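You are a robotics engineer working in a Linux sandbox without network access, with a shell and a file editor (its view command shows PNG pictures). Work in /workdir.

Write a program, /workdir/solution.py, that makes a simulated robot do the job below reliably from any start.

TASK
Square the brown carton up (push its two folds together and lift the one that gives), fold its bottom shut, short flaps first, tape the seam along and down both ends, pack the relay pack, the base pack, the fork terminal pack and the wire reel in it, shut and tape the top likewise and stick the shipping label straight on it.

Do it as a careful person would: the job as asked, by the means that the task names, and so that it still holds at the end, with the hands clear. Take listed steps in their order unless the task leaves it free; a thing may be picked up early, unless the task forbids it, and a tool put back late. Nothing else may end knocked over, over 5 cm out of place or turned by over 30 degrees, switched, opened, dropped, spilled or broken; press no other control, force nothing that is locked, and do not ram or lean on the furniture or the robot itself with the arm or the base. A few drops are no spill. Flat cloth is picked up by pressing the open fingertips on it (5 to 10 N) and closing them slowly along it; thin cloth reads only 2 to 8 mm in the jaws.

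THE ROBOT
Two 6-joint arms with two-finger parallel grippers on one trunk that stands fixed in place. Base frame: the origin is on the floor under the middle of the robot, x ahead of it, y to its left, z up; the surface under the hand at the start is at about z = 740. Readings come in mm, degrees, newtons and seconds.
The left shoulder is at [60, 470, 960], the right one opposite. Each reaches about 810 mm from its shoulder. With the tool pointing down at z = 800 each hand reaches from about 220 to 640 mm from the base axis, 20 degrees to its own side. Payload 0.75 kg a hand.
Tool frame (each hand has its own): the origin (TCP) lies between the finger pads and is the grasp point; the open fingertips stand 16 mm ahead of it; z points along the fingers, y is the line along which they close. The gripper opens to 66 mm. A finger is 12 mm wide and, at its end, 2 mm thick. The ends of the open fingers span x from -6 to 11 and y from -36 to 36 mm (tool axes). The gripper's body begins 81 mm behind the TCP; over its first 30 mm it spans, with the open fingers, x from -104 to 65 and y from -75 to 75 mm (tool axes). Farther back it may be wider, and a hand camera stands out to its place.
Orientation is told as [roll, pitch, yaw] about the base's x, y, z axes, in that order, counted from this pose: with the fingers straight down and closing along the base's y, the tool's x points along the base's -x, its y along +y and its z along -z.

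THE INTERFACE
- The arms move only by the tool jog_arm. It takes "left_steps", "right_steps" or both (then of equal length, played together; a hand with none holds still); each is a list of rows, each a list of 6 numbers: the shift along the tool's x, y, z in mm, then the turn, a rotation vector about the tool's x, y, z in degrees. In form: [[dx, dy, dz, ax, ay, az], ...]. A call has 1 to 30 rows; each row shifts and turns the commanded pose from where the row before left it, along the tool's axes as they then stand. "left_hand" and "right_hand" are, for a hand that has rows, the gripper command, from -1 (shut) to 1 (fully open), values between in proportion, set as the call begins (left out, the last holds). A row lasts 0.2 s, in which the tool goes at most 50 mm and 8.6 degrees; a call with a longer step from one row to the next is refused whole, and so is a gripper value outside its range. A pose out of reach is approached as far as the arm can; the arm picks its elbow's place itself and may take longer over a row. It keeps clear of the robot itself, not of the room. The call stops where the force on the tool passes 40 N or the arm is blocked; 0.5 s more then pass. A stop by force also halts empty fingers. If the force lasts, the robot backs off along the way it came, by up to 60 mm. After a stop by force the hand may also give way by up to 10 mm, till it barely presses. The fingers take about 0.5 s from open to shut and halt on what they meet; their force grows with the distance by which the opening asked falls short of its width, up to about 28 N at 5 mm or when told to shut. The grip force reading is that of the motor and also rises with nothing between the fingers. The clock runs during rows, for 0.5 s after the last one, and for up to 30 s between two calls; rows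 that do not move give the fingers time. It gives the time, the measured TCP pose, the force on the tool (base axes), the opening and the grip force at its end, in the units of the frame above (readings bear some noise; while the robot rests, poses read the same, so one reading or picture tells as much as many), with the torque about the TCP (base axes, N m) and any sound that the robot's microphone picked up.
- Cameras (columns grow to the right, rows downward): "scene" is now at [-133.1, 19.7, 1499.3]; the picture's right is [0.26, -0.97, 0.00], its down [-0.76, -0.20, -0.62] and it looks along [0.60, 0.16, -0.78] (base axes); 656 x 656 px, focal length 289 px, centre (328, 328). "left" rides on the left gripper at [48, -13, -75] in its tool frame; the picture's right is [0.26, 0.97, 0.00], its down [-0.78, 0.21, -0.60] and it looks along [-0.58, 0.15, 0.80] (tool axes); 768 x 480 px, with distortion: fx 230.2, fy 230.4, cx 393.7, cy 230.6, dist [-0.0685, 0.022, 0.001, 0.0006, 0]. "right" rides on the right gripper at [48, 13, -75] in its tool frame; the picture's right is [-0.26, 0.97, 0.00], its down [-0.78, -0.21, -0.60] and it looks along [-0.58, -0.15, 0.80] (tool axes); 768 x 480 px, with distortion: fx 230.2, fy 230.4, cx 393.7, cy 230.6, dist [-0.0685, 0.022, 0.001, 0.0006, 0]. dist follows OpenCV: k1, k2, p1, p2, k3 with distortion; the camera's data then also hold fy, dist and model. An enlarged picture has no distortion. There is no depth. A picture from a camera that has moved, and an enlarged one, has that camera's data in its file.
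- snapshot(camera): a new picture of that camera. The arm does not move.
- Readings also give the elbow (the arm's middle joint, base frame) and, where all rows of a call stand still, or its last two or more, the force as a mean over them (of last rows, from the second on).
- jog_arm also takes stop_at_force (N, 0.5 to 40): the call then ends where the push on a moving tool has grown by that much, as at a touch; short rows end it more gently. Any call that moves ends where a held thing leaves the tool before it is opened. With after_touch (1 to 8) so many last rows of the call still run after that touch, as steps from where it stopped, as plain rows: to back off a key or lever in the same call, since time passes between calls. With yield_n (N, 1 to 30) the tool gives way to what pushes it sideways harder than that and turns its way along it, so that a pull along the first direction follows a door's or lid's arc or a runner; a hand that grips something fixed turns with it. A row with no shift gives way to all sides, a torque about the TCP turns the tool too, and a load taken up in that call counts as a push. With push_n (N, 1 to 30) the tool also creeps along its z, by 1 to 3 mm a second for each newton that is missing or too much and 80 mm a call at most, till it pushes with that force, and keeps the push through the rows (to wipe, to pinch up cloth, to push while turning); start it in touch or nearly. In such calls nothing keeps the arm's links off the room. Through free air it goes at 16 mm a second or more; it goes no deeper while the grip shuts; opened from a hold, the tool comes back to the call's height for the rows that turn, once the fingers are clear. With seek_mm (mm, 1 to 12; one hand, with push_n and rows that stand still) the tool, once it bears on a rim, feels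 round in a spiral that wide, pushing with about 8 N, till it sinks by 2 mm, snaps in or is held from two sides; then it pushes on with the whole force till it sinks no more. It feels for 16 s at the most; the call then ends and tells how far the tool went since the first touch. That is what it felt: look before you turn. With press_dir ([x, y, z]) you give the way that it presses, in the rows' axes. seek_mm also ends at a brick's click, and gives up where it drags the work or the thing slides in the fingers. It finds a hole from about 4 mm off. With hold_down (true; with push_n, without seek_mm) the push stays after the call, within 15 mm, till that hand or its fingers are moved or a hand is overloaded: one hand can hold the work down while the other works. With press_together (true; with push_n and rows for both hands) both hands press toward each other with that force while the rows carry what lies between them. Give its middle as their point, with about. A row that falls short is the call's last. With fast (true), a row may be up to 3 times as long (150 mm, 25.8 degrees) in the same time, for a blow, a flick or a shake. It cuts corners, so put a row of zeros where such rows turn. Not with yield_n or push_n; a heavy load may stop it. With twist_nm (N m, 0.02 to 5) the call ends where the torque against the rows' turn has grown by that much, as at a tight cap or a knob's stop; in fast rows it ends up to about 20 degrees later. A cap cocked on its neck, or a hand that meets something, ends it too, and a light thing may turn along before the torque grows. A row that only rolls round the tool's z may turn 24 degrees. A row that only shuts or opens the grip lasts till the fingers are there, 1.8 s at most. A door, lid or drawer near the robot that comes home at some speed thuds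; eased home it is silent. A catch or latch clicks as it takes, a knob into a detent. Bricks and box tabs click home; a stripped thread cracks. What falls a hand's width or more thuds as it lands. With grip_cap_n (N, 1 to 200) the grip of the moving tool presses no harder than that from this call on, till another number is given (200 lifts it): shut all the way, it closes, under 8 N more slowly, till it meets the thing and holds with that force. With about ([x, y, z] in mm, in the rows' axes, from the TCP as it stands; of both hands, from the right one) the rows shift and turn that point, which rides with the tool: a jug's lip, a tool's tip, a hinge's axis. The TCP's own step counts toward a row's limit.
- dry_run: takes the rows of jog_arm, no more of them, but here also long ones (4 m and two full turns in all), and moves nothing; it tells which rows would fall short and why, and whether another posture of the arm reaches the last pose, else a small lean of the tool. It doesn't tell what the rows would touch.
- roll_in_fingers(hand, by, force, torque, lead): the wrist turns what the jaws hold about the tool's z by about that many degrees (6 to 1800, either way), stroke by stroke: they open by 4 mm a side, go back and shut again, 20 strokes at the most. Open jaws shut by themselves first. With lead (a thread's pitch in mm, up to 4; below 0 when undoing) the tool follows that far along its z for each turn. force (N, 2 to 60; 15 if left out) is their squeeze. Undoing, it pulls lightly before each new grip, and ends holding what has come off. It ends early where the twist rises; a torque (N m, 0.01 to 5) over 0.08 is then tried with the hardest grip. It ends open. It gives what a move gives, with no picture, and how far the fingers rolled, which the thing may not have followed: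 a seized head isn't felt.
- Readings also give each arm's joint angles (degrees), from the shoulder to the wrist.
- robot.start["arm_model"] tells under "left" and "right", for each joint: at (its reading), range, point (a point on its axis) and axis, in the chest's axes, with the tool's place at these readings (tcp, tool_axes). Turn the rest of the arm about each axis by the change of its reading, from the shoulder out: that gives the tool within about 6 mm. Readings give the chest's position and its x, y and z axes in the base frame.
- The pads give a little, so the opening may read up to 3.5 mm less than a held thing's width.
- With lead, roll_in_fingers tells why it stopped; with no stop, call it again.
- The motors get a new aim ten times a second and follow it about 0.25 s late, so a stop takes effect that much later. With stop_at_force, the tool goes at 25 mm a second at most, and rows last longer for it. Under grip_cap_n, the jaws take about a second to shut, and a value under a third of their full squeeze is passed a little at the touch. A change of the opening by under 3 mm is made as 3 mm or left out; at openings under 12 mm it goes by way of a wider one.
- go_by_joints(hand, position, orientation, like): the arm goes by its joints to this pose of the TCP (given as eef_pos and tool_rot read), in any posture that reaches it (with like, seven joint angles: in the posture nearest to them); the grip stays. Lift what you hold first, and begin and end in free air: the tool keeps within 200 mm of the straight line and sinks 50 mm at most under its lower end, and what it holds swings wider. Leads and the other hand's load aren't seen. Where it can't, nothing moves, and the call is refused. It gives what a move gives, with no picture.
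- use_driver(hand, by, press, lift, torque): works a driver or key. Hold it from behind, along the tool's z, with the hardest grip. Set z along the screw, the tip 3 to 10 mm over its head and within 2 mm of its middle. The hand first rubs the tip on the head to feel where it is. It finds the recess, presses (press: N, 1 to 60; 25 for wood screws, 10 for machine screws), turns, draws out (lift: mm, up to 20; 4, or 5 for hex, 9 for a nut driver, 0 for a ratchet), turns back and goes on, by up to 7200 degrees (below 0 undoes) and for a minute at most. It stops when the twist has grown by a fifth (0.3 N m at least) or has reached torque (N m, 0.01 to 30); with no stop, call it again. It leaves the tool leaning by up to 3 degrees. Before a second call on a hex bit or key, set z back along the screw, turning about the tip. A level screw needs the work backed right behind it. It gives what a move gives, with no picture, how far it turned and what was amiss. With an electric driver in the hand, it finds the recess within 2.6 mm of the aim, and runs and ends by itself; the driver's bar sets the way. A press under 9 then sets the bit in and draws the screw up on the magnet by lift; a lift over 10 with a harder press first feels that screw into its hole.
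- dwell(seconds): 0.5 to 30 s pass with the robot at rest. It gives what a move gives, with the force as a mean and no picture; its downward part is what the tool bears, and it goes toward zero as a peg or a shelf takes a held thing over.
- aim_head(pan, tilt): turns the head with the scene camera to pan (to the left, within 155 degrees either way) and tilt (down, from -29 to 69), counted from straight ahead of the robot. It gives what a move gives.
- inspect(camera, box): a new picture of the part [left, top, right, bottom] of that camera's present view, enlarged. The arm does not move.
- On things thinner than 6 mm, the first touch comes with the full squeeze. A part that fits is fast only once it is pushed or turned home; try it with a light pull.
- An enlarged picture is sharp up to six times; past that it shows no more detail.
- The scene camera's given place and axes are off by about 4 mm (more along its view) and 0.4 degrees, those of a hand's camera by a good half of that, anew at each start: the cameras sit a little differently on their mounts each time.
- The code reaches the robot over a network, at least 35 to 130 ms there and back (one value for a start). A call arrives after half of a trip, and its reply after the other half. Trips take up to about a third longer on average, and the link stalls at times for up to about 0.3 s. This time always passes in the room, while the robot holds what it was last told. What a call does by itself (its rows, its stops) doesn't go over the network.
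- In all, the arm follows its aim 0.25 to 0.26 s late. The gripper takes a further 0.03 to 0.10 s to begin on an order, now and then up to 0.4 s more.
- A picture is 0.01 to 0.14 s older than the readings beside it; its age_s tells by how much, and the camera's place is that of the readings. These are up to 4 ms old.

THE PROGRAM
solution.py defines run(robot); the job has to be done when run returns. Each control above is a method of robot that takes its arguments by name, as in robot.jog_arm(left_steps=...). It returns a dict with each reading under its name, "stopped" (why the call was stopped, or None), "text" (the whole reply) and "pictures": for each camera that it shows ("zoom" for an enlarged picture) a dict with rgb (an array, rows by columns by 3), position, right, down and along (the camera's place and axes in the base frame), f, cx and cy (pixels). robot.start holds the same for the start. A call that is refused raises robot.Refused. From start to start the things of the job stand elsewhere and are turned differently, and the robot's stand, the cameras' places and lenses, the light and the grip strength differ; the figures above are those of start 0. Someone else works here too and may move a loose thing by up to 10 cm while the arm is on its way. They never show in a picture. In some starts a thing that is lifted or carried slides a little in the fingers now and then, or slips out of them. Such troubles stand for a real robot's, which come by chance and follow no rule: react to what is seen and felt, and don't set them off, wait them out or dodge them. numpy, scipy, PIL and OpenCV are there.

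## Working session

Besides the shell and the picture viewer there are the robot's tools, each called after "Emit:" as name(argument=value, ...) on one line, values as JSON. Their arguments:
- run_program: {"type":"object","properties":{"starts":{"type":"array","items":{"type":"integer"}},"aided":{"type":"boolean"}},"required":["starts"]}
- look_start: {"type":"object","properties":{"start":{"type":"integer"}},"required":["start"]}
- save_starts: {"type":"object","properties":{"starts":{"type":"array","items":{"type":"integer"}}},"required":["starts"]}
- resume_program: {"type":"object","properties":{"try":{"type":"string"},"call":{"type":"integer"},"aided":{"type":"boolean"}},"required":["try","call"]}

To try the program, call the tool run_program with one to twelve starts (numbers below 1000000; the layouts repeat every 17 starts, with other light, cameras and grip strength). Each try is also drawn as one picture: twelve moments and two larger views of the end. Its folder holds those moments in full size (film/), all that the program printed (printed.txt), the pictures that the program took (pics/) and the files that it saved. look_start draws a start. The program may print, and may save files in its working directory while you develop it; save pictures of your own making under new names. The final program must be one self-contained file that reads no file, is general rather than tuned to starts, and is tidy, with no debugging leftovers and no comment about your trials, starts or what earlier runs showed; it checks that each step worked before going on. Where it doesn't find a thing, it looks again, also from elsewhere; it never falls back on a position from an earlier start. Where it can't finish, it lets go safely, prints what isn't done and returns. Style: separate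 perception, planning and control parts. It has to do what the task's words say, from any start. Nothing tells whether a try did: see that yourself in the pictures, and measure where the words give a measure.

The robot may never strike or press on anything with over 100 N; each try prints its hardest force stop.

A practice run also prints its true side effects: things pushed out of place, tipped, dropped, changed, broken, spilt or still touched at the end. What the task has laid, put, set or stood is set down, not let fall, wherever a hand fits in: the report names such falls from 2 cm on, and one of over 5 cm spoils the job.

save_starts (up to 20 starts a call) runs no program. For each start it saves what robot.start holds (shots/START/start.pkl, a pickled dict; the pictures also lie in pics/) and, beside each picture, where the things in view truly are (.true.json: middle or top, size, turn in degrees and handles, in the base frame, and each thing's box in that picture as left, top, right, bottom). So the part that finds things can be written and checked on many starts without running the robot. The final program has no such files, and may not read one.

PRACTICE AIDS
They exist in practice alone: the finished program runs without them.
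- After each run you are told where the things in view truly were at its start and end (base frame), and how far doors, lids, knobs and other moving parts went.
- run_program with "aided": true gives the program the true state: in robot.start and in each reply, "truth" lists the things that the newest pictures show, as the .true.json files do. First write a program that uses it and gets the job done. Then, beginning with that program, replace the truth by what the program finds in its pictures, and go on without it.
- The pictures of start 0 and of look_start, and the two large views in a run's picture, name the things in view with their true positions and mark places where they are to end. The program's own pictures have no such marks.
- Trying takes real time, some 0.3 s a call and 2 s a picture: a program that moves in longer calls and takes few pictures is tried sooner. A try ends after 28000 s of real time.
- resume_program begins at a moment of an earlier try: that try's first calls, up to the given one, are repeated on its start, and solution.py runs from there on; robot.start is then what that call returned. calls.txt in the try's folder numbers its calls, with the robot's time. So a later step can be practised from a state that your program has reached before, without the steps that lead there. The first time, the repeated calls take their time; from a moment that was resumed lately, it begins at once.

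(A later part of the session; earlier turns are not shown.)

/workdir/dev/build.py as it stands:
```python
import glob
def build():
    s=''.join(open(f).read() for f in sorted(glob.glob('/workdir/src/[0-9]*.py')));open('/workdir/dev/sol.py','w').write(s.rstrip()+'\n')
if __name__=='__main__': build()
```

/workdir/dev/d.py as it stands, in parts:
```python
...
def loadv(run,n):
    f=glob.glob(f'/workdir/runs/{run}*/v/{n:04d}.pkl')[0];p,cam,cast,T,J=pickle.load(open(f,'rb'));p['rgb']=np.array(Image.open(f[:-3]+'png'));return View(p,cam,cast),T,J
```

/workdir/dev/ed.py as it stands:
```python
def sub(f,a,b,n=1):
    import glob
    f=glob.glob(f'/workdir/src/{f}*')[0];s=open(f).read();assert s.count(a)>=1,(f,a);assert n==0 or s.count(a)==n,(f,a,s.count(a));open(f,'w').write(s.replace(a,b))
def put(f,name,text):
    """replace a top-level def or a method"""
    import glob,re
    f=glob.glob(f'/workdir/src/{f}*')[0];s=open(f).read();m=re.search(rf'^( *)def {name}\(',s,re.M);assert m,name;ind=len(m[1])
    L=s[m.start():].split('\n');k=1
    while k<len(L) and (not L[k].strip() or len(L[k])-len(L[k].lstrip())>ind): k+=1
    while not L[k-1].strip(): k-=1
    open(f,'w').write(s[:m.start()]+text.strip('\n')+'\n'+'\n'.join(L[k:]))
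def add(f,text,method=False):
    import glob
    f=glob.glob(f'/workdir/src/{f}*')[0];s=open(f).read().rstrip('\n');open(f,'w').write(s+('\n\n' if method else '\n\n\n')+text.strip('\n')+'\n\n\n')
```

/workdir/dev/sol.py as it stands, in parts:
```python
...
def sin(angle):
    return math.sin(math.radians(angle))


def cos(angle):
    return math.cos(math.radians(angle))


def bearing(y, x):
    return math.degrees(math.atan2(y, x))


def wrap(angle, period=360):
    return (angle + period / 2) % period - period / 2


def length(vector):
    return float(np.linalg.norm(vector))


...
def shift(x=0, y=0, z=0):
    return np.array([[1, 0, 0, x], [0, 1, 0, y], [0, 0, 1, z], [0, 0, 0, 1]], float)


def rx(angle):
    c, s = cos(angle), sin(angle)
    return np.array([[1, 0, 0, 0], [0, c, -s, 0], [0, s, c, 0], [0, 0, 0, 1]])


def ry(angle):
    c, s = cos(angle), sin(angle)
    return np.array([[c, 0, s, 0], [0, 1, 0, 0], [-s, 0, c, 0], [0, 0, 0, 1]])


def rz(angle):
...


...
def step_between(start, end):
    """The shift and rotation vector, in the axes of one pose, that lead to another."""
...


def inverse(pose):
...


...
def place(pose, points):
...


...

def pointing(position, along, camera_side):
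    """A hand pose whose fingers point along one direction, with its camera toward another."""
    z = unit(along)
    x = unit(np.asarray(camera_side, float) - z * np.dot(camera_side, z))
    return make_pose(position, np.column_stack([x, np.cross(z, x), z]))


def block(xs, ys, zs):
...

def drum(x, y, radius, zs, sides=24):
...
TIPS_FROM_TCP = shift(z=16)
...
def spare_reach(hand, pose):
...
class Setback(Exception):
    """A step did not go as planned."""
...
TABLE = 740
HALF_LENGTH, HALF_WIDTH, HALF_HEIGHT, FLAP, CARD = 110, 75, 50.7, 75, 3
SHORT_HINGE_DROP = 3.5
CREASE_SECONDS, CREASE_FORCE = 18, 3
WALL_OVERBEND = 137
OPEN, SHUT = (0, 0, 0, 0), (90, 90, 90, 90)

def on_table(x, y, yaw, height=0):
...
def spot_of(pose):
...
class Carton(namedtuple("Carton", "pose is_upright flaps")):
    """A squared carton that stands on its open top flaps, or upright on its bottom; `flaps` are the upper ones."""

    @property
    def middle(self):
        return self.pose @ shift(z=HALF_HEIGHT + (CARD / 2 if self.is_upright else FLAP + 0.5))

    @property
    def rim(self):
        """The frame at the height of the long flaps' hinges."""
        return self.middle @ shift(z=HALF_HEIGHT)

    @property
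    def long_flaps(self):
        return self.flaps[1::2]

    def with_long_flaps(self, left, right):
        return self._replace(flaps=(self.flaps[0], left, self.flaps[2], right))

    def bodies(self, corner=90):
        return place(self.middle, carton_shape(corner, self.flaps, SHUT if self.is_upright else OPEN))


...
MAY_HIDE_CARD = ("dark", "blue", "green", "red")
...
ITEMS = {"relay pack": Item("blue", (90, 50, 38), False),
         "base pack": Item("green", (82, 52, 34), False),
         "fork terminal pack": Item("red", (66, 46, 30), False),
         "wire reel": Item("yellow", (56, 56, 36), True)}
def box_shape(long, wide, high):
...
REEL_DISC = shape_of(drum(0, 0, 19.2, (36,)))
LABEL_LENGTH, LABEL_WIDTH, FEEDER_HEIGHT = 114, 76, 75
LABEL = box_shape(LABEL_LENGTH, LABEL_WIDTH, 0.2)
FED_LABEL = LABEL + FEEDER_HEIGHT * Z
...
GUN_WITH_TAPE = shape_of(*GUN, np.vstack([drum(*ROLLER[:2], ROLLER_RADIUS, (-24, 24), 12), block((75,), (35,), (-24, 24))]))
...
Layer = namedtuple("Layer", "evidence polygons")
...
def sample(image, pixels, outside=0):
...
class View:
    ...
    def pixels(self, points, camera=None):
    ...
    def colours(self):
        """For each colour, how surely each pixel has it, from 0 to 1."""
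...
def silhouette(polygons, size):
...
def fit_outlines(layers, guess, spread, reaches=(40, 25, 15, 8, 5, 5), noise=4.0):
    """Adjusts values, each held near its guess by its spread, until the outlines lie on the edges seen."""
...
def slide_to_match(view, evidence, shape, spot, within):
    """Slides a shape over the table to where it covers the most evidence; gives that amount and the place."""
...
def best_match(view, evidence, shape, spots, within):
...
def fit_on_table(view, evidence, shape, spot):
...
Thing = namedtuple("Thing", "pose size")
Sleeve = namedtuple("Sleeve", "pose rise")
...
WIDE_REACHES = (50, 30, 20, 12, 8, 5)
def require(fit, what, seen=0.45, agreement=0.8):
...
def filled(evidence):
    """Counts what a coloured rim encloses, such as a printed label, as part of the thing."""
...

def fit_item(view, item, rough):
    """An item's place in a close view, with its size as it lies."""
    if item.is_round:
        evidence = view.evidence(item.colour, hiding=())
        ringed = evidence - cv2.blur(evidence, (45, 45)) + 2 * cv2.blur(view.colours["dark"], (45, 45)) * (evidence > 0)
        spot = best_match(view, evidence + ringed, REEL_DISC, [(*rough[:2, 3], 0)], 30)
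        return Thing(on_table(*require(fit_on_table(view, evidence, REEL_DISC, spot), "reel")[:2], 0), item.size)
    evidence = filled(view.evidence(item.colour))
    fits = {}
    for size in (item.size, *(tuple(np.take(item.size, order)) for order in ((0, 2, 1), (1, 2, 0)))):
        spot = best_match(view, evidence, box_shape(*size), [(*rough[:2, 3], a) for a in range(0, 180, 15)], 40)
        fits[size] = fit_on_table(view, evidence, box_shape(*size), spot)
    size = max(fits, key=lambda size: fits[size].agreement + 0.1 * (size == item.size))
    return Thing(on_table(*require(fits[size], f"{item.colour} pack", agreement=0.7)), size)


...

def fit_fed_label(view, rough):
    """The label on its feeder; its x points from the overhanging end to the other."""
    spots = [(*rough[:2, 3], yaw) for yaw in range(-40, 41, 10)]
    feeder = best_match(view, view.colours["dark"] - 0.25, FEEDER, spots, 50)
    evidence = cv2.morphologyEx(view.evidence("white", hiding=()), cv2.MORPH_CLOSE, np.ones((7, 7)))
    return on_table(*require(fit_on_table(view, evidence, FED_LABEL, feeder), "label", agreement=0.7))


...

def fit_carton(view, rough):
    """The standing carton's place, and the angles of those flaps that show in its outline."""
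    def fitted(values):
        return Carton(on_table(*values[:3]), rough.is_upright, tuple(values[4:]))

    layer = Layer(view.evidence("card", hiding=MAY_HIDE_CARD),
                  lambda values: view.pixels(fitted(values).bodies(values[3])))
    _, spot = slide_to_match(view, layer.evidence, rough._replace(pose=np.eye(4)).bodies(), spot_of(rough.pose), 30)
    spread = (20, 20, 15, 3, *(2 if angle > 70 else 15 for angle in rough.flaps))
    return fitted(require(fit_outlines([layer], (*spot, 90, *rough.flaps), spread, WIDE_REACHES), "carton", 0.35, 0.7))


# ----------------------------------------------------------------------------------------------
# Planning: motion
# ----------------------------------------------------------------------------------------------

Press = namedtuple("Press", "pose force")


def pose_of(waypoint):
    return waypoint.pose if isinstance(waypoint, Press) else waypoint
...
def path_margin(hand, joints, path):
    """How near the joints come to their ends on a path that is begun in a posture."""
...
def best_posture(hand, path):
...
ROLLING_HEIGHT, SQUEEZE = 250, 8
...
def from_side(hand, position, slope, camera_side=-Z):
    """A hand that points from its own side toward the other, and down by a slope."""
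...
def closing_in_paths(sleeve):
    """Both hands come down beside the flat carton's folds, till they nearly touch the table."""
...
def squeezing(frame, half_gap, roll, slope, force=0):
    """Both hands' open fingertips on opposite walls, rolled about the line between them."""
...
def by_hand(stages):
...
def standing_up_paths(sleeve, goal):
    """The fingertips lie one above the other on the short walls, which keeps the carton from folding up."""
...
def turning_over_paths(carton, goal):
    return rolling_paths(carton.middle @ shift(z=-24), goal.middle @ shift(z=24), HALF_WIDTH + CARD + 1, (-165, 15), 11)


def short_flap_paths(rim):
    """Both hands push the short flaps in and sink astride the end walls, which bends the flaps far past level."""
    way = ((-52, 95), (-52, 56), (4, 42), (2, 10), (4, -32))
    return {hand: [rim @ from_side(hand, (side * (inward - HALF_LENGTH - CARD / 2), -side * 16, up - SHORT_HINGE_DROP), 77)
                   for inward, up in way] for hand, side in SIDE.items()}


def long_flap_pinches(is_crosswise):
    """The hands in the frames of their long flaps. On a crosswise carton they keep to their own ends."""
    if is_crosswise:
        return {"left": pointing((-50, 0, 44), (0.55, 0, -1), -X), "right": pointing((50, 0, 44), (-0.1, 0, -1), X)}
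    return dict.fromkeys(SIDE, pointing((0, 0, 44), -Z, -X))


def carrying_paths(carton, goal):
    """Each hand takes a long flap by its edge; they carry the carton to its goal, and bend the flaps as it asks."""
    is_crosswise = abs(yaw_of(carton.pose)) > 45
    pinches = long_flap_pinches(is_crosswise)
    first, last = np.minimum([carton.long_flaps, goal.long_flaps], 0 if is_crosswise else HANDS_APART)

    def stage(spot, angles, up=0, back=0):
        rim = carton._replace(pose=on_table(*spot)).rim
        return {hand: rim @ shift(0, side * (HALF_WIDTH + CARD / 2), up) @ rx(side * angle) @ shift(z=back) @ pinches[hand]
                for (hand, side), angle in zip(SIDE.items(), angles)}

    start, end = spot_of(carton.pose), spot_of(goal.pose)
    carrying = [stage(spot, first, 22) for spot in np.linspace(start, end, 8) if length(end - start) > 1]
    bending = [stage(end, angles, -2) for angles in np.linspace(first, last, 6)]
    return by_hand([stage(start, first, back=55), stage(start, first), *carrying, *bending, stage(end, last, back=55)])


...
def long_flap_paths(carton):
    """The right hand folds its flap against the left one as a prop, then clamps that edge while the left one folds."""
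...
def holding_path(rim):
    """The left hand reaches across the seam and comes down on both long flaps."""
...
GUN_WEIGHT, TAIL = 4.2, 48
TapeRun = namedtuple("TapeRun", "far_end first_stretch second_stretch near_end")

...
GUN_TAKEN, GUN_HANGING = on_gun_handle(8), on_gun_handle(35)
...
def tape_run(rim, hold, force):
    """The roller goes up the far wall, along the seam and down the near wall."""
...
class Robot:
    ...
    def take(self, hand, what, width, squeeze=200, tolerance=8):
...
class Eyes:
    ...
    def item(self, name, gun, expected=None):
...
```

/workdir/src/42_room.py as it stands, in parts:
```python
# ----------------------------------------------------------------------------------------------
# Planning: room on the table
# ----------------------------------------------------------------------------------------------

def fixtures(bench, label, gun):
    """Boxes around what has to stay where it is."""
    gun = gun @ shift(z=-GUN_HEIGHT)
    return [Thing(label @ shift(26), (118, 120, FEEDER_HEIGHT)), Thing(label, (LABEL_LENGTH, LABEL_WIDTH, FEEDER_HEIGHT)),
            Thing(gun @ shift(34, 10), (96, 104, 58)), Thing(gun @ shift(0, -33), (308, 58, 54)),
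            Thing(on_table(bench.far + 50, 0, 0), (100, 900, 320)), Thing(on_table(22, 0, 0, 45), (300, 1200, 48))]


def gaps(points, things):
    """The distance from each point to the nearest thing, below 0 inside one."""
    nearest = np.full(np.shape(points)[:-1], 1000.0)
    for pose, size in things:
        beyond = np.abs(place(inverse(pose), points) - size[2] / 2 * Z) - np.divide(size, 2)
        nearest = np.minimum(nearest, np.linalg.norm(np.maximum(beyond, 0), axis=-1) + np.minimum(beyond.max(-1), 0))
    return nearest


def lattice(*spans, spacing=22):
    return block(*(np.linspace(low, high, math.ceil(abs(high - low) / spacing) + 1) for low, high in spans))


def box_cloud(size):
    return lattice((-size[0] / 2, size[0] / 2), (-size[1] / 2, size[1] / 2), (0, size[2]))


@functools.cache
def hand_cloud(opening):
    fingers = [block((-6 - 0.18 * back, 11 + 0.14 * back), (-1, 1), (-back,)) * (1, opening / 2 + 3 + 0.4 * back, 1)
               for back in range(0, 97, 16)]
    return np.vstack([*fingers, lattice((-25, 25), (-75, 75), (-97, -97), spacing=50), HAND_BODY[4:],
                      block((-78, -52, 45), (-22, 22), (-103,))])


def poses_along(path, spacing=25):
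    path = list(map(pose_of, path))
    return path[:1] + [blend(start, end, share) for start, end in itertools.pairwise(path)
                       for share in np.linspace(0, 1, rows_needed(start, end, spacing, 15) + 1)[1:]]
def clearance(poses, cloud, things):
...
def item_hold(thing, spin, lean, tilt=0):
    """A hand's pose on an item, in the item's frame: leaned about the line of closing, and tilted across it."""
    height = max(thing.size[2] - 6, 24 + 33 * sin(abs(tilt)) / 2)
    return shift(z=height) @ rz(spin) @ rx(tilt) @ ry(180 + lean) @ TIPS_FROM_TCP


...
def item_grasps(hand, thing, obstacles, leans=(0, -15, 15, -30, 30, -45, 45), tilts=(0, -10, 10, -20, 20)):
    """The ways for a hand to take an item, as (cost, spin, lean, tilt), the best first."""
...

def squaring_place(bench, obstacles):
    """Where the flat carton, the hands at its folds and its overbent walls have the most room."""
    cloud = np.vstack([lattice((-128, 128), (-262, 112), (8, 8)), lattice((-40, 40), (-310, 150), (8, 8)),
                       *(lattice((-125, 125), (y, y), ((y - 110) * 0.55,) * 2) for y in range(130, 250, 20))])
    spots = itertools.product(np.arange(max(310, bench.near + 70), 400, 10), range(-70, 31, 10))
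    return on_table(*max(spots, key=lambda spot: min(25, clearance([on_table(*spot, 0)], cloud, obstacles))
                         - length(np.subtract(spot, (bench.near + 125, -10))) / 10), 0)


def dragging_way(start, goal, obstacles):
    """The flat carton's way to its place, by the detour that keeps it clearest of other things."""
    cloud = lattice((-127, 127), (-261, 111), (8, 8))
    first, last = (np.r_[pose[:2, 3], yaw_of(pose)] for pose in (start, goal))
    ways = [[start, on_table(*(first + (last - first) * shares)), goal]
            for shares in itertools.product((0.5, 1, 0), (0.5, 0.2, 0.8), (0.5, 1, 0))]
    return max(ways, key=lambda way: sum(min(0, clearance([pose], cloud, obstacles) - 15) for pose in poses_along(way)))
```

View /workdir/v/a.png

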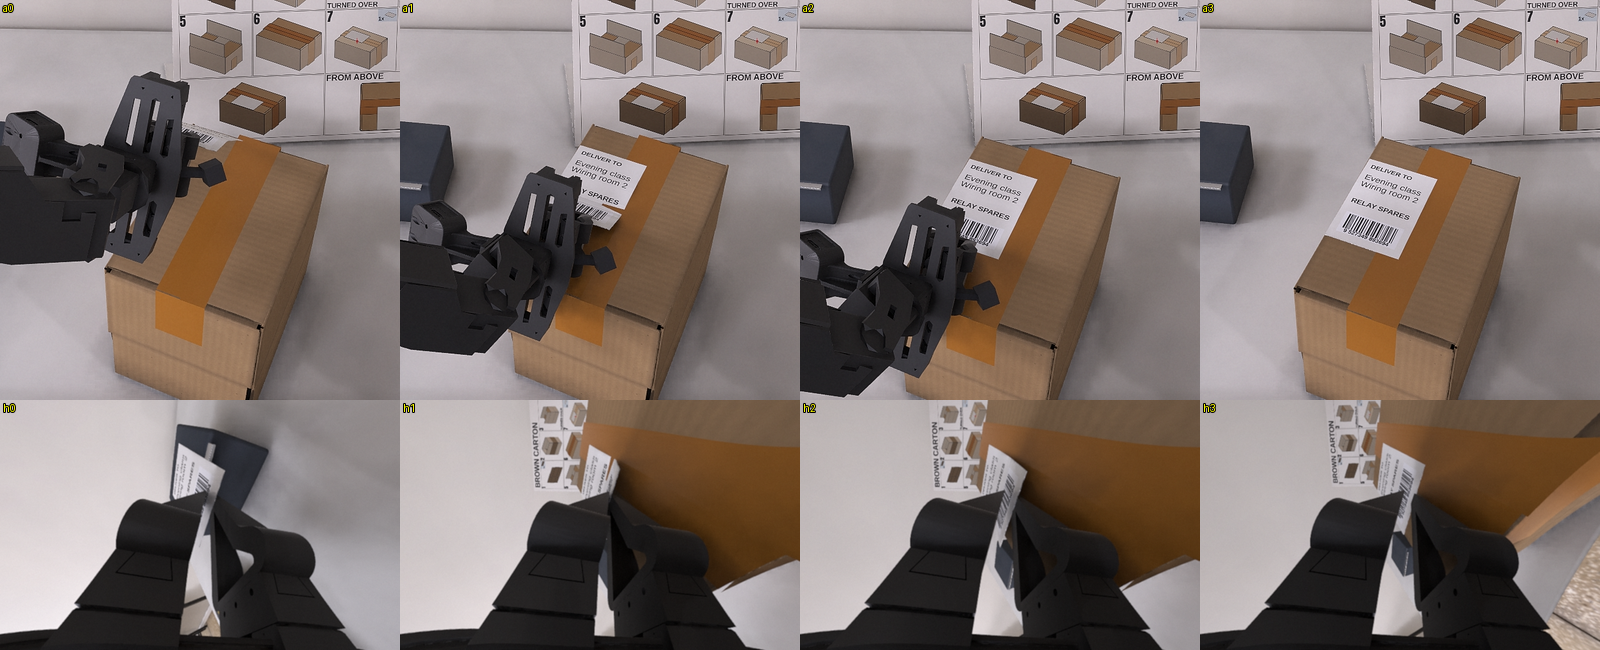

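```bash
cd /workdir/dev; python3 - <<'E'
from ed import *
import re,os
# geometry / models
sub('10','''def pointing(''','''def is_near(pose, other, distance, angle):
    step = step_between(pose, other)
    return length(step[:3]) < distance and length(step[3:]) < angle


def pointing(''')
sub('20','''CREASE_SECONDS, CREASE_FORCE = 18, 3
WALL_OVERBEND = 137
''','''CREASE_SECONDS, CREASE_FORCE, CREASE_SHARE = 18, 3, 0.6
WALL_OVERBEND, FLAP_SPREAD = 137, -75
''')
sub('20','''    @property
    def long_flaps(self):
        return self.flaps[1::2]

''','''    @property
    def short_flaps(self):
        return self.flaps[::2]

    @property
    def long_flaps(self):
        return self.flaps[1::2]

    def with_short_flaps(self, far, near):
        return self._replace(flaps=(far, self.flaps[1], near, self.flaps[3]))

''')
# room
s=open('../src/42_room.py').read()
a=s.index('def squaring_place');b=s.index('def dragging_way');s=s[:a]+s[b:]
s=s.replace('max(thing.size[2] - 6, 24','max(thing.size[2] - 4, 24')
open('../src/42_room.py','w').write(s)
sub('44','(-165, 15), 11)','(-158, 22), 11)')
sub('44','stage(spot, first, 22)','stage(spot, first, 16)')
sub('44','''def short_flap_paths(rim):''','''def shifting_paths(carton, goal):
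    """The hands squeeze the shut carton between them and move it just above the table."""
    def stage(pose, up, out=0, force=0):
        return squeezing(pose @ shift(z=84 + up), HALF_WIDTH + CARD + 1 + out, 0, 12, force)

    coming = [stage(carton.pose, 70, 25), stage(carton.pose, 0, 14)]
    carrying = [stage(pose, up, force=SQUEEZE)
                for pose, up in ((carton.pose, 0), (carton.pose, 8), (goal.pose, 8), (goal.pose, -2))]
    going = [stage(goal.pose, -2), stage(goal.pose, 3, 16), stage(goal.pose, 70, 30)]
    return by_hand(coming), by_hand([stage(carton.pose, 0), *carrying]), by_hand(going)


def short_flap_paths(rim):''')
sub('44','''def long_flap_pinches(''','''def short_flap_bend(rim, pose, opening):
    """How far a hand astride an end wall has its flap bent."""
    return 90 + bearing(rim[2, 3] - SHORT_HINGE_DROP + CARD - pose[2, 3], opening - CARD)


def long_flap_pinches(''')
open('../src/47_packing.py','w').write('''# ----------------------------------------------------------------------------------------------
# Planning: packing and labelling
# ----------------------------------------------------------------------------------------------

# Two layers in the middle leave room at the ends for the short flaps to be creased.
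Berth = namedtuple("Berth", "position lean slack")
PACKING = {"relay pack": Berth((-26, -5, 5), -8, 11), "base pack": Berth((36, -5, 5), -8, 25),
           "fork terminal pack": Berth((0, 27, 42), 0, 13), "wire reel": Berth((0, -37, 42), -12, 6.5)}
OVER_FLAPS = 205

LABEL_PINCH = pointing((0, 0, 0), (cos(25), 0, -sin(25)), -Y) @ TIPS_FROM_TCP
LABEL_PLACE = shift(0, 34, CARD / 2)


def in_berth(carton, x, y, z):
    """An item across the carton, tilted so that the hand above it clears the short flaps."""
    return carton.pose @ shift(x, y, z) @ ry((np.clip(x, -24, 24) - x) / 2) @ rz(-90)


def lowering_path(name, thing, carton):
    """An item comes down a little outside its berth, clear of its neighbour, and then closes up to it."""
    (x, y, z), lean, _ = PACKING[name]
    way = [(x / 2, y, OVER_FLAPS), (1.25 * x, 1.17 * y, z + 55), (1.25 * x, 1.17 * y, z + 8), (x, y, z + 4), (x, y, z)]
    path = [in_berth(carton, *position) @ item_hold(thing, 0, lean) for position in way]
    return [*path[:-1], Press(path[-1], -2 * Z)]


def flap_room(carton):
    return Thing(carton.pose @ shift(z=125), (2 * HALF_LENGTH, 2 * HALF_WIDTH + 104, 50))


def plan_packing(name, thing, carton, obstacles):
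    """The left hand's grasp on an item, and its way from there into the item's berth."""
    lean, lowering = PACKING[name].lean, lowering_path(name, thing, carton)
    position = place(inverse(carton.pose), thing.pose[:3, 3])
    if (np.abs(position[:2]) < (HALF_LENGTH, HALF_WIDTH)).all():
        grasp = in_berth(carton, *position) @ item_hold(thing, 0, lean)
        return grasp, [shift(z=50) @ grasp, *lowering[1:]]
    plans = []
    for cost, *angles in item_grasps("left", thing, obstacles, lean + np.array([0, -7, 7, -14]), (0, -10, 10)):
        grasp = thing.pose @ item_hold(thing, *angles)
        path = [grasp, shift(z=OVER_FLAPS - 15) @ grasp, *lowering]
        if path_margin("left", best_posture("left", path), path) > 8:
            room = clearance(poses_along(path[:2]), hand_cloud(66), [flap_room(carton)])
            plans.append((cost + abs(angles[1] - lean) / 3 + max(0, 12 - room), grasp, path[1:]))
    if not plans:
        raise Setback(f"the {name} cannot be taken where it lies")
    return min(plans, key=lambda plan: plan[0])[1:]


def peeling_path(label):
    """The left hand takes the label by its overhanging end and draws it up and off."""
    return [label @ shift(2 - LABEL_LENGTH / 2 - back, 0, FEEDER_HEIGHT + up) @ LABEL_PINCH
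            for back, up in ((45, 70), (35, 8), (0, 2), (10, 32), (50, 115), (70, 150))]


def laying_path(carton):
    """The label's hanging end touches down first; the hand then keeps it taut, and at last slips out from under it."""
    taut = LABEL_LENGTH - 2
    way = [(92, 120), (92, 85), *((math.sqrt(taut ** 2 - up ** 2), up) for up in (64, 48, 32, 15)), (152, 22), (175, 90)]
    return [carton.rim @ LABEL_PLACE @ shift(LABEL_LENGTH / 2 - back, 0, up) @ LABEL_PINCH for back, up in way]


def dabbing_path(carton):
    """The open fingertips press the label down along its length."""
    touches = [carton.rim @ LABEL_PLACE @ from_side("left", (x, 0, 2), 55) for x in (20, 0, -20)]
    return [waypoint for touch in touches
            for waypoint in (shift(z=14) @ touch, touch, Press(touch, -8 * Z), touch, shift(z=14) @ touch)]


''')
open('../src/48_places.py','w').write('''# ----------------------------------------------------------------------------------------------
# Planning: where on the table each piece of work is done
# ----------------------------------------------------------------------------------------------

ORIGIN = on_table(0, 0, 0)
CARTON_CLOUD = place(ORIGIN, box_cloud(2 * (np.array([HALF_LENGTH, HALF_WIDTH, HALF_HEIGHT]) + CARD)))


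def hand_poses(*paths_by_hand):
    return [(hand, pose) for paths in paths_by_hand for hand, path in paths.items() for pose in poses_along(path, 40)]


def swept(poses, below=math.inf):
    cloud = np.vstack([place(pose, hand_cloud(50)) for _, pose in poses])
    return cloud[cloud[:, 2] < TABLE + below]


def best_place(wish, leeway, clouds, obstacles, poses=()):
    """The place near a wished one where work that is planned about the origin has room, and its poses are in reach."""
    cloud = np.unique(np.round(np.vstack(clouds) / 6), axis=0) * 6
    least, best = math.inf, None
    for offset in sorted(block(*leeway), key=lambda offset: length(offset * (1.5, 1, 3))):
        cost, there = length(offset * (1.5, 1, 3)), on_table(*wish + offset, -TABLE)
        if cost > least:
            break
        cost += max([0, *(-spare_reach(hand, there @ pose) for hand, pose in poses)])
        for thing in obstacles:
            cost += max(0, 22 - clearance([there], cloud, [thing])) ** 2 / 4 if cost < least else 0
        if cost < least:
            least, best = cost, there @ ORIGIN
    return best


def squaring_place(bench, obstacles):
    lying = place(ORIGIN, np.vstack([lattice((-128, 128), (-262, 112), (8, 8)), lattice((-128, 128), (-113, 113), (70, 70))]))
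    overbent = place(ORIGIN @ shift(y=HALF_LENGTH) @ rx(180 - WALL_OVERBEND), lattice((-126, 126), (0, 150), (0, 0)))
    coming, _, _ = standing_up_paths(Sleeve(ORIGIN, 82), Carton(ORIGIN, False, OPEN))
    hands = swept(hand_poses(closing_in_paths(ORIGIN), coming), 100)
    return best_place((bench.near + 115, -10, 0), (range(-40, 21, 10), range(-80, 41, 10), [0]),
                      [lying, overbent, hands], obstacles)


def standing_place(bench, obstacles):
    """A place with room for the carton to be turned round."""
    turning = place(ORIGIN, drum(0, 0, math.hypot(HALF_LENGTH, HALF_WIDTH) + 4, (0, 35, 70), 36))
    return best_place((bench.near + 100, -20, -90), (range(-16, 17, 8), range(-30, 31, 10), [0]), [turning], obstacles)


def sealing_place(carton, bench, obstacles):
    carton = carton._replace(pose=ORIGIN)
    taping = hand_poses(*({"right": part} for part in tape_run(carton.rim, GUN_HANGING, 0)))
    folding = hand_poses(long_flap_paths(carton), {"left": holding_path(carton.rim)})
    gun = [place(pose @ inverse(GUN_HANGING), GUN_CLOUD) for _, pose in taping]
    clouds = [CARTON_CLOUD, swept(taping + folding), *gun]
    if not carton.is_upright:
        clouds.append(swept(hand_poses(turning_over_paths(carton, carton)[0]), 100))
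    return best_place((bench.near + 108, -55, -21), (range(-16, 17, 8), range(-90, 61, 10), (-5, 0, 5)),
                      clouds, obstacles, taping + folding)


def packing_place(bench, fixed, items):
    carton = Carton(ORIGIN, True, OPEN)
    reaching = hand_poses(*({"left": lowering_path(name, thing, carton)[1:]} for name, thing in items.items()))
    flaps = place(flap_room(carton).pose, box_cloud(flap_room(carton).size))
    hands = swept(hand_poses(turning_over_paths(carton, carton)[2]), 100)
    over_items = [Thing(thing.pose @ shift(z=130), (130, 150, 100)) for thing in items.values()]
    return best_place((bench.near + 108, 0, 0), (range(-16, 17, 8), range(-50, 41, 10), [0]),
                      [CARTON_CLOUD, flaps, hands], fixed + list(items.values()) + over_items, reaching)


def labelling_place(carton, label, fixed):
    """The nearest place where the carton is out of the way of the hand that fetches the label."""
    fetching = Thing(label @ shift(-200, 20), (300, 170, 200))
    here = carton._replace(pose=ORIGIN)
    squeezing_poses = hand_poses(shifting_paths(here, here)[2])
    poses = squeezing_poses + hand_poses({"left": laying_path(here)}, {"left": dabbing_path(here)})
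    hands = swept(squeezing_poses, 62) * (1, 1, 0) + (TABLE + 50) * Z
    return best_place(spot_of(carton.pose), ([0, 15], range(-200, 281, 10), (-10, 0, 10, 20)),
                      [CARTON_CLOUD, hands], fixed + [fetching._replace(pose=fetching.pose @ shift(z=74))], poses)


''')
sub('46','''TapeRun = ''','''GUN_CLOUD = np.vstack([GUN_WITH_TAPE[:, ::3].reshape(-1, 3),
                       *(np.linspace((75, 35, z), (150, -42, z), 7) for z in (-24, 0, 24))])
TapeRun = ''')
# perception
put('35','fit_item','''
def fit_item(view, item, rough, carton=None):
    """An item's place in a close view, with its size as it lies. In a carton, the near end may hide part of it."""
    floor = rough[2, 3] - TABLE
    evidence = view.evidence(item.colour, hiding=() if item.is_round or carton else ("dark",))
    shown = 1 - silhouette(view.pixels(carton.bodies()[6:8]), evidence.shape) if carton else 1
    if item.is_round:
        ringed = evidence - cv2.blur(evidence, (45, 45)) + 2 * cv2.blur(view.colours["dark"], (45, 45)) * (evidence > 0)
        spot = best_match(view, evidence + ringed, REEL_DISC + floor * Z, [(*rough[:2, 3], 0)], 30)
        x, y, _ = require(fit_on_table(view, evidence * shown, REEL_DISC + floor * Z, spot), "reel")
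        return Thing(on_table(x, y, 0, floor), item.size)
    evidence, fits = filled(evidence) * shown, {}
    spots = [spot_of(rough) + (0, 0, turn) for turn in ([0] if carton else range(0, 180, 15))]
    for size in (item.size, *(tuple(np.take(item.size, order)) for order in ((0, 2, 1), (1, 2, 0)))):
        shape = box_shape(*size) + floor * Z
        fits[size] = fit_on_table(view, evidence, shape, best_match(view, evidence, shape, spots, 40))
    size = max(fits, key=lambda size: fits[size].agreement + (0.3 if carton else 0.1) * (size == item.size))
    return Thing(on_table(*require(fits[size], f"{item.colour} pack", 0.25 if carton else 0.45, 0.7), floor), size)


def colour_share(view, colour, points):
    return float(sample(view.colours[colour], view.pixels(points)[None]).mean())


def shows_in_carton(view, item, carton):
    mouth = place(carton.rim, block(range(-60, HALF_LENGTH, 2), range(4 - HALF_WIDTH, HALF_WIDTH - 4, 2), (0,)))
    return colour_share(view, item.colour, mouth) > 0.006
''')
add('35','''
def tape_gaps(view, carton):
    """The number of places on the seam and the near end that are no yellower than the card beside them."""
    def yellowness(x, ys, z):
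        red, _, blue = np.median(sample(view.rgb, view.pixels(place(carton.rim, block((x,), ys, (z,))))[None])[0], 0)
        return math.log((red + 3) / (blue + 3))

    places = [(x, CARD / 2) for x in range(-102, 103, 12)] + [(-HALF_LENGTH - CARD, z) for z in (-12, -24, -36)]
    return sum(yellowness(x, range(-14, 15), z) - yellowness(x, np.r_[-55:-36, 36:55], z) < 0.2 for x, z in places)


def fit_stuck_label(view, carton):
    """The label's pose on the carton's top."""
    top = place(carton.rim, box_shape(2 * HALF_LENGTH, 2 * HALF_WIDTH, CARD / 2))
    evidence = label_evidence(view) * silhouette(view.pixels(top), view.rgb.shape[:2])
    shape = LABEL + (top[..., 2].max() - TABLE) * Z
    spot = best_match(view, evidence, shape, [spot_of(carton.pose)], 60)
    return on_table(*require(fit_on_table(view, evidence, shape, spot), "label on the carton", 0.4, 0.7))
''')
sub('35','''def fit_fed_label(''','''def label_evidence(view):
    return cv2.morphologyEx(view.evidence("white", hiding=()), cv2.MORPH_CLOSE, np.ones((7, 7)))


def fit_fed_label(''')
sub('35','''    evidence = cv2.morphologyEx(view.evidence("white", hiding=()), cv2.MORPH_CLOSE, np.ones((7, 7)))
    return on_table(*require(fit_on_table(view, evidence, FED_LABEL, feeder), "label", agreement=0.7))''','''    return on_table(*require(fit_on_table(view, label_evidence(view), FED_LABEL, feeder), "label", agreement=0.7))''')
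put('35','fit_carton','''
def fit_carton(view, rough):
    """The standing carton's place, and the angles of those flaps that show in its outline."""
    def fitted(values):
        return Carton(on_table(*values[:3]), rough.is_upright, tuple(values[4:]))

    def fit_from(guess):
        _, spot = slide_to_match(view, layer.evidence, guess._replace(pose=np.eye(4)).bodies(), spot_of(guess.pose), 30)
        spread = (20, 20, 15, 3, *(2 if angle > 70 else 15 for angle in guess.flaps))
        return fit_outlines([layer], (*spot, 90, *guess.flaps), spread, WIDE_REACHES)

    layer = Layer(view.evidence("card", "orange", hiding=MAY_HIDE_CARD),
                  lambda values: view.pixels(fitted(values).bodies(values[3])))
    fit = fit_from(rough)
    if fit.agreement < 0.8:
        others = [fit_from(rough.with_long_flaps(*angles))
                  for angles in ((-40, -40), (0, 0), (0, 54), (54, 0), (54, 54), (90, 90))]
        fit = max([fit, *others], key=lambda other: other.agreement + 0.06 * (other is fit))
    return fitted(require(fit, "carton", 0.35, 0.7))
''')
E
cat > t2.py <<'E'
from d import *
import time
def trueC(T,up,flaps):
    t=T['brown carton'];yaw=wrap(t['yaw'],180);return Carton(on_table(*t['centre'][:2],yaw)@shift(0,76.5),up,flaps)
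def req(fit,what,*a,**k): print('     fit',what,fit.values,round(fit.seen,2),round(fit.agreement,2));return fit.values
sol.require=req
for run,n,names in (('086',353,{'relay pack':33}),('086',368,{'base pack':-35,'relay pack':33}),('086',381,{'fork terminal pack':0}),('086',402,{'wire reel':0}),('087',419,{'wire reel':0}),('086',337,{})):
    v,T,J=loadv(run,n);C0=trueC(T,True,(0,-38,0,-38));C=fit_carton(v,C0)
    mouth = place(C.rim, block(range(-60, HALF_LENGTH, 2), range(4 - HALF_WIDTH, HALF_WIDTH - 4, 2), (0,)))
    print(run,n,[round(colour_share(v,i.colour,mouth),4) for i in ITEMS.values()])
    for k,x in names.items():
        p=PACKING[k].position;t=fit_item(v,ITEMS[k],C.pose@shift(x,*p[1:])@rz(-90),C);print('  ',k,place(inverse(C.pose),t.pose[:3,3]),t.size,place(inverse(C0.pose),T[k]['centre']))
for f in sorted(glob.glob('/workdir/runs/08[25]*/v/*.png')):
    run,n=f.split('/')[3][:3],int(f[-8:-4]);v,T,J=loadv(run,n)
    if run=='082' and n in (267,268,297):
        C=fit_carton(v,trueC(T,False,SHUT));print(n,tape_gaps(v,C))
E
python3 t2.py
```

```text
     fit carton [372.79   0.11  -1.44  89.65   0.4  -37.85   0.   -39.43] 0.8 0.93
086 353 [0.1025, 0.0, 0.003, 0.0054]
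     fit blue pack [402.62  -5.96 -91.96] 0.68 0.87
   relay pack [29.97 -5.32  5.  ] (90, 50, 38) [29.76 -4.97 26.  ]
     fit carton [378.18  -2.1   -1.48  89.74   0.34 -37.93   0.   -39.38] 0.87 0.96
086 368 [0.0836, 0.0121, 0.0029, 0.006]
     fit green pack [343.21  -8.39 -91.09] 0.27 1.0
   base pack [-34.8   -7.19   5.  ] (82, 52, 34) [-36.22  -7.12  25.  ]
     fit blue pack [408.11  -7.95 -92.33] 0.66 0.69
   relay pack [30.07 -5.08  5.  ] (90, 50, 38) [30.77 -5.95 26.  ]
     fit carton [378.26  -1.47  -1.48  90.3    0.44 -39.35   0.   -37.88] 0.88 0.96
086 381 [0.037, 0.0042, 0.0823, 0.0031]
     fit red pack [379.53  26.18 -92.76] 0.64 0.97
   fork terminal pack [ 0.56 27.68 42.  ] (66, 46, 30) [ 1.18 27.54 57.  ]
     fit carton [378.17  -2.24  -1.53  89.83   0.36 -37.92   0.   -39.23] 0.87 0.96
086 402 [0.0057, 0.0004, 0.0832, 0.0634]
     fit reel [376.98 -38.6   -0.81] 1.0 1.0
   wire reel [ -0.21 -36.37  42.  ] (56, 56, 36) [  2.3  -36.45  61.  ]
     fit carton [365.56 -40.4  -16.05  89.68   0.27 -37.45   0.   -38.97] 0.86 0.92
087 419 [0.0181, 0.0004, 0.0886, 0.0542]
     fit reel [344.27 -67.3   -0.7 ] 1.0 1.0
   wire reel [-13.02 -31.73  42.  ] (56, 56, 36) [-12.95 -31.32  61.  ]
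     fit carton [372.74   0.14  -1.44  89.65   0.42 -37.86   0.   -39.56] 0.81 0.92
086 337 [0.0, 0.0, 0.0026, 0.0004]
     fit carton [379.96 -36.09 -17.09  89.29  90.05  90.33  90.    89.53] 0.86 1.0
267 21
     fit carton [388.37 -39.61 -15.06  89.53  90.07  90.51  90.    89.91] 0.89 0.9
297 0
```

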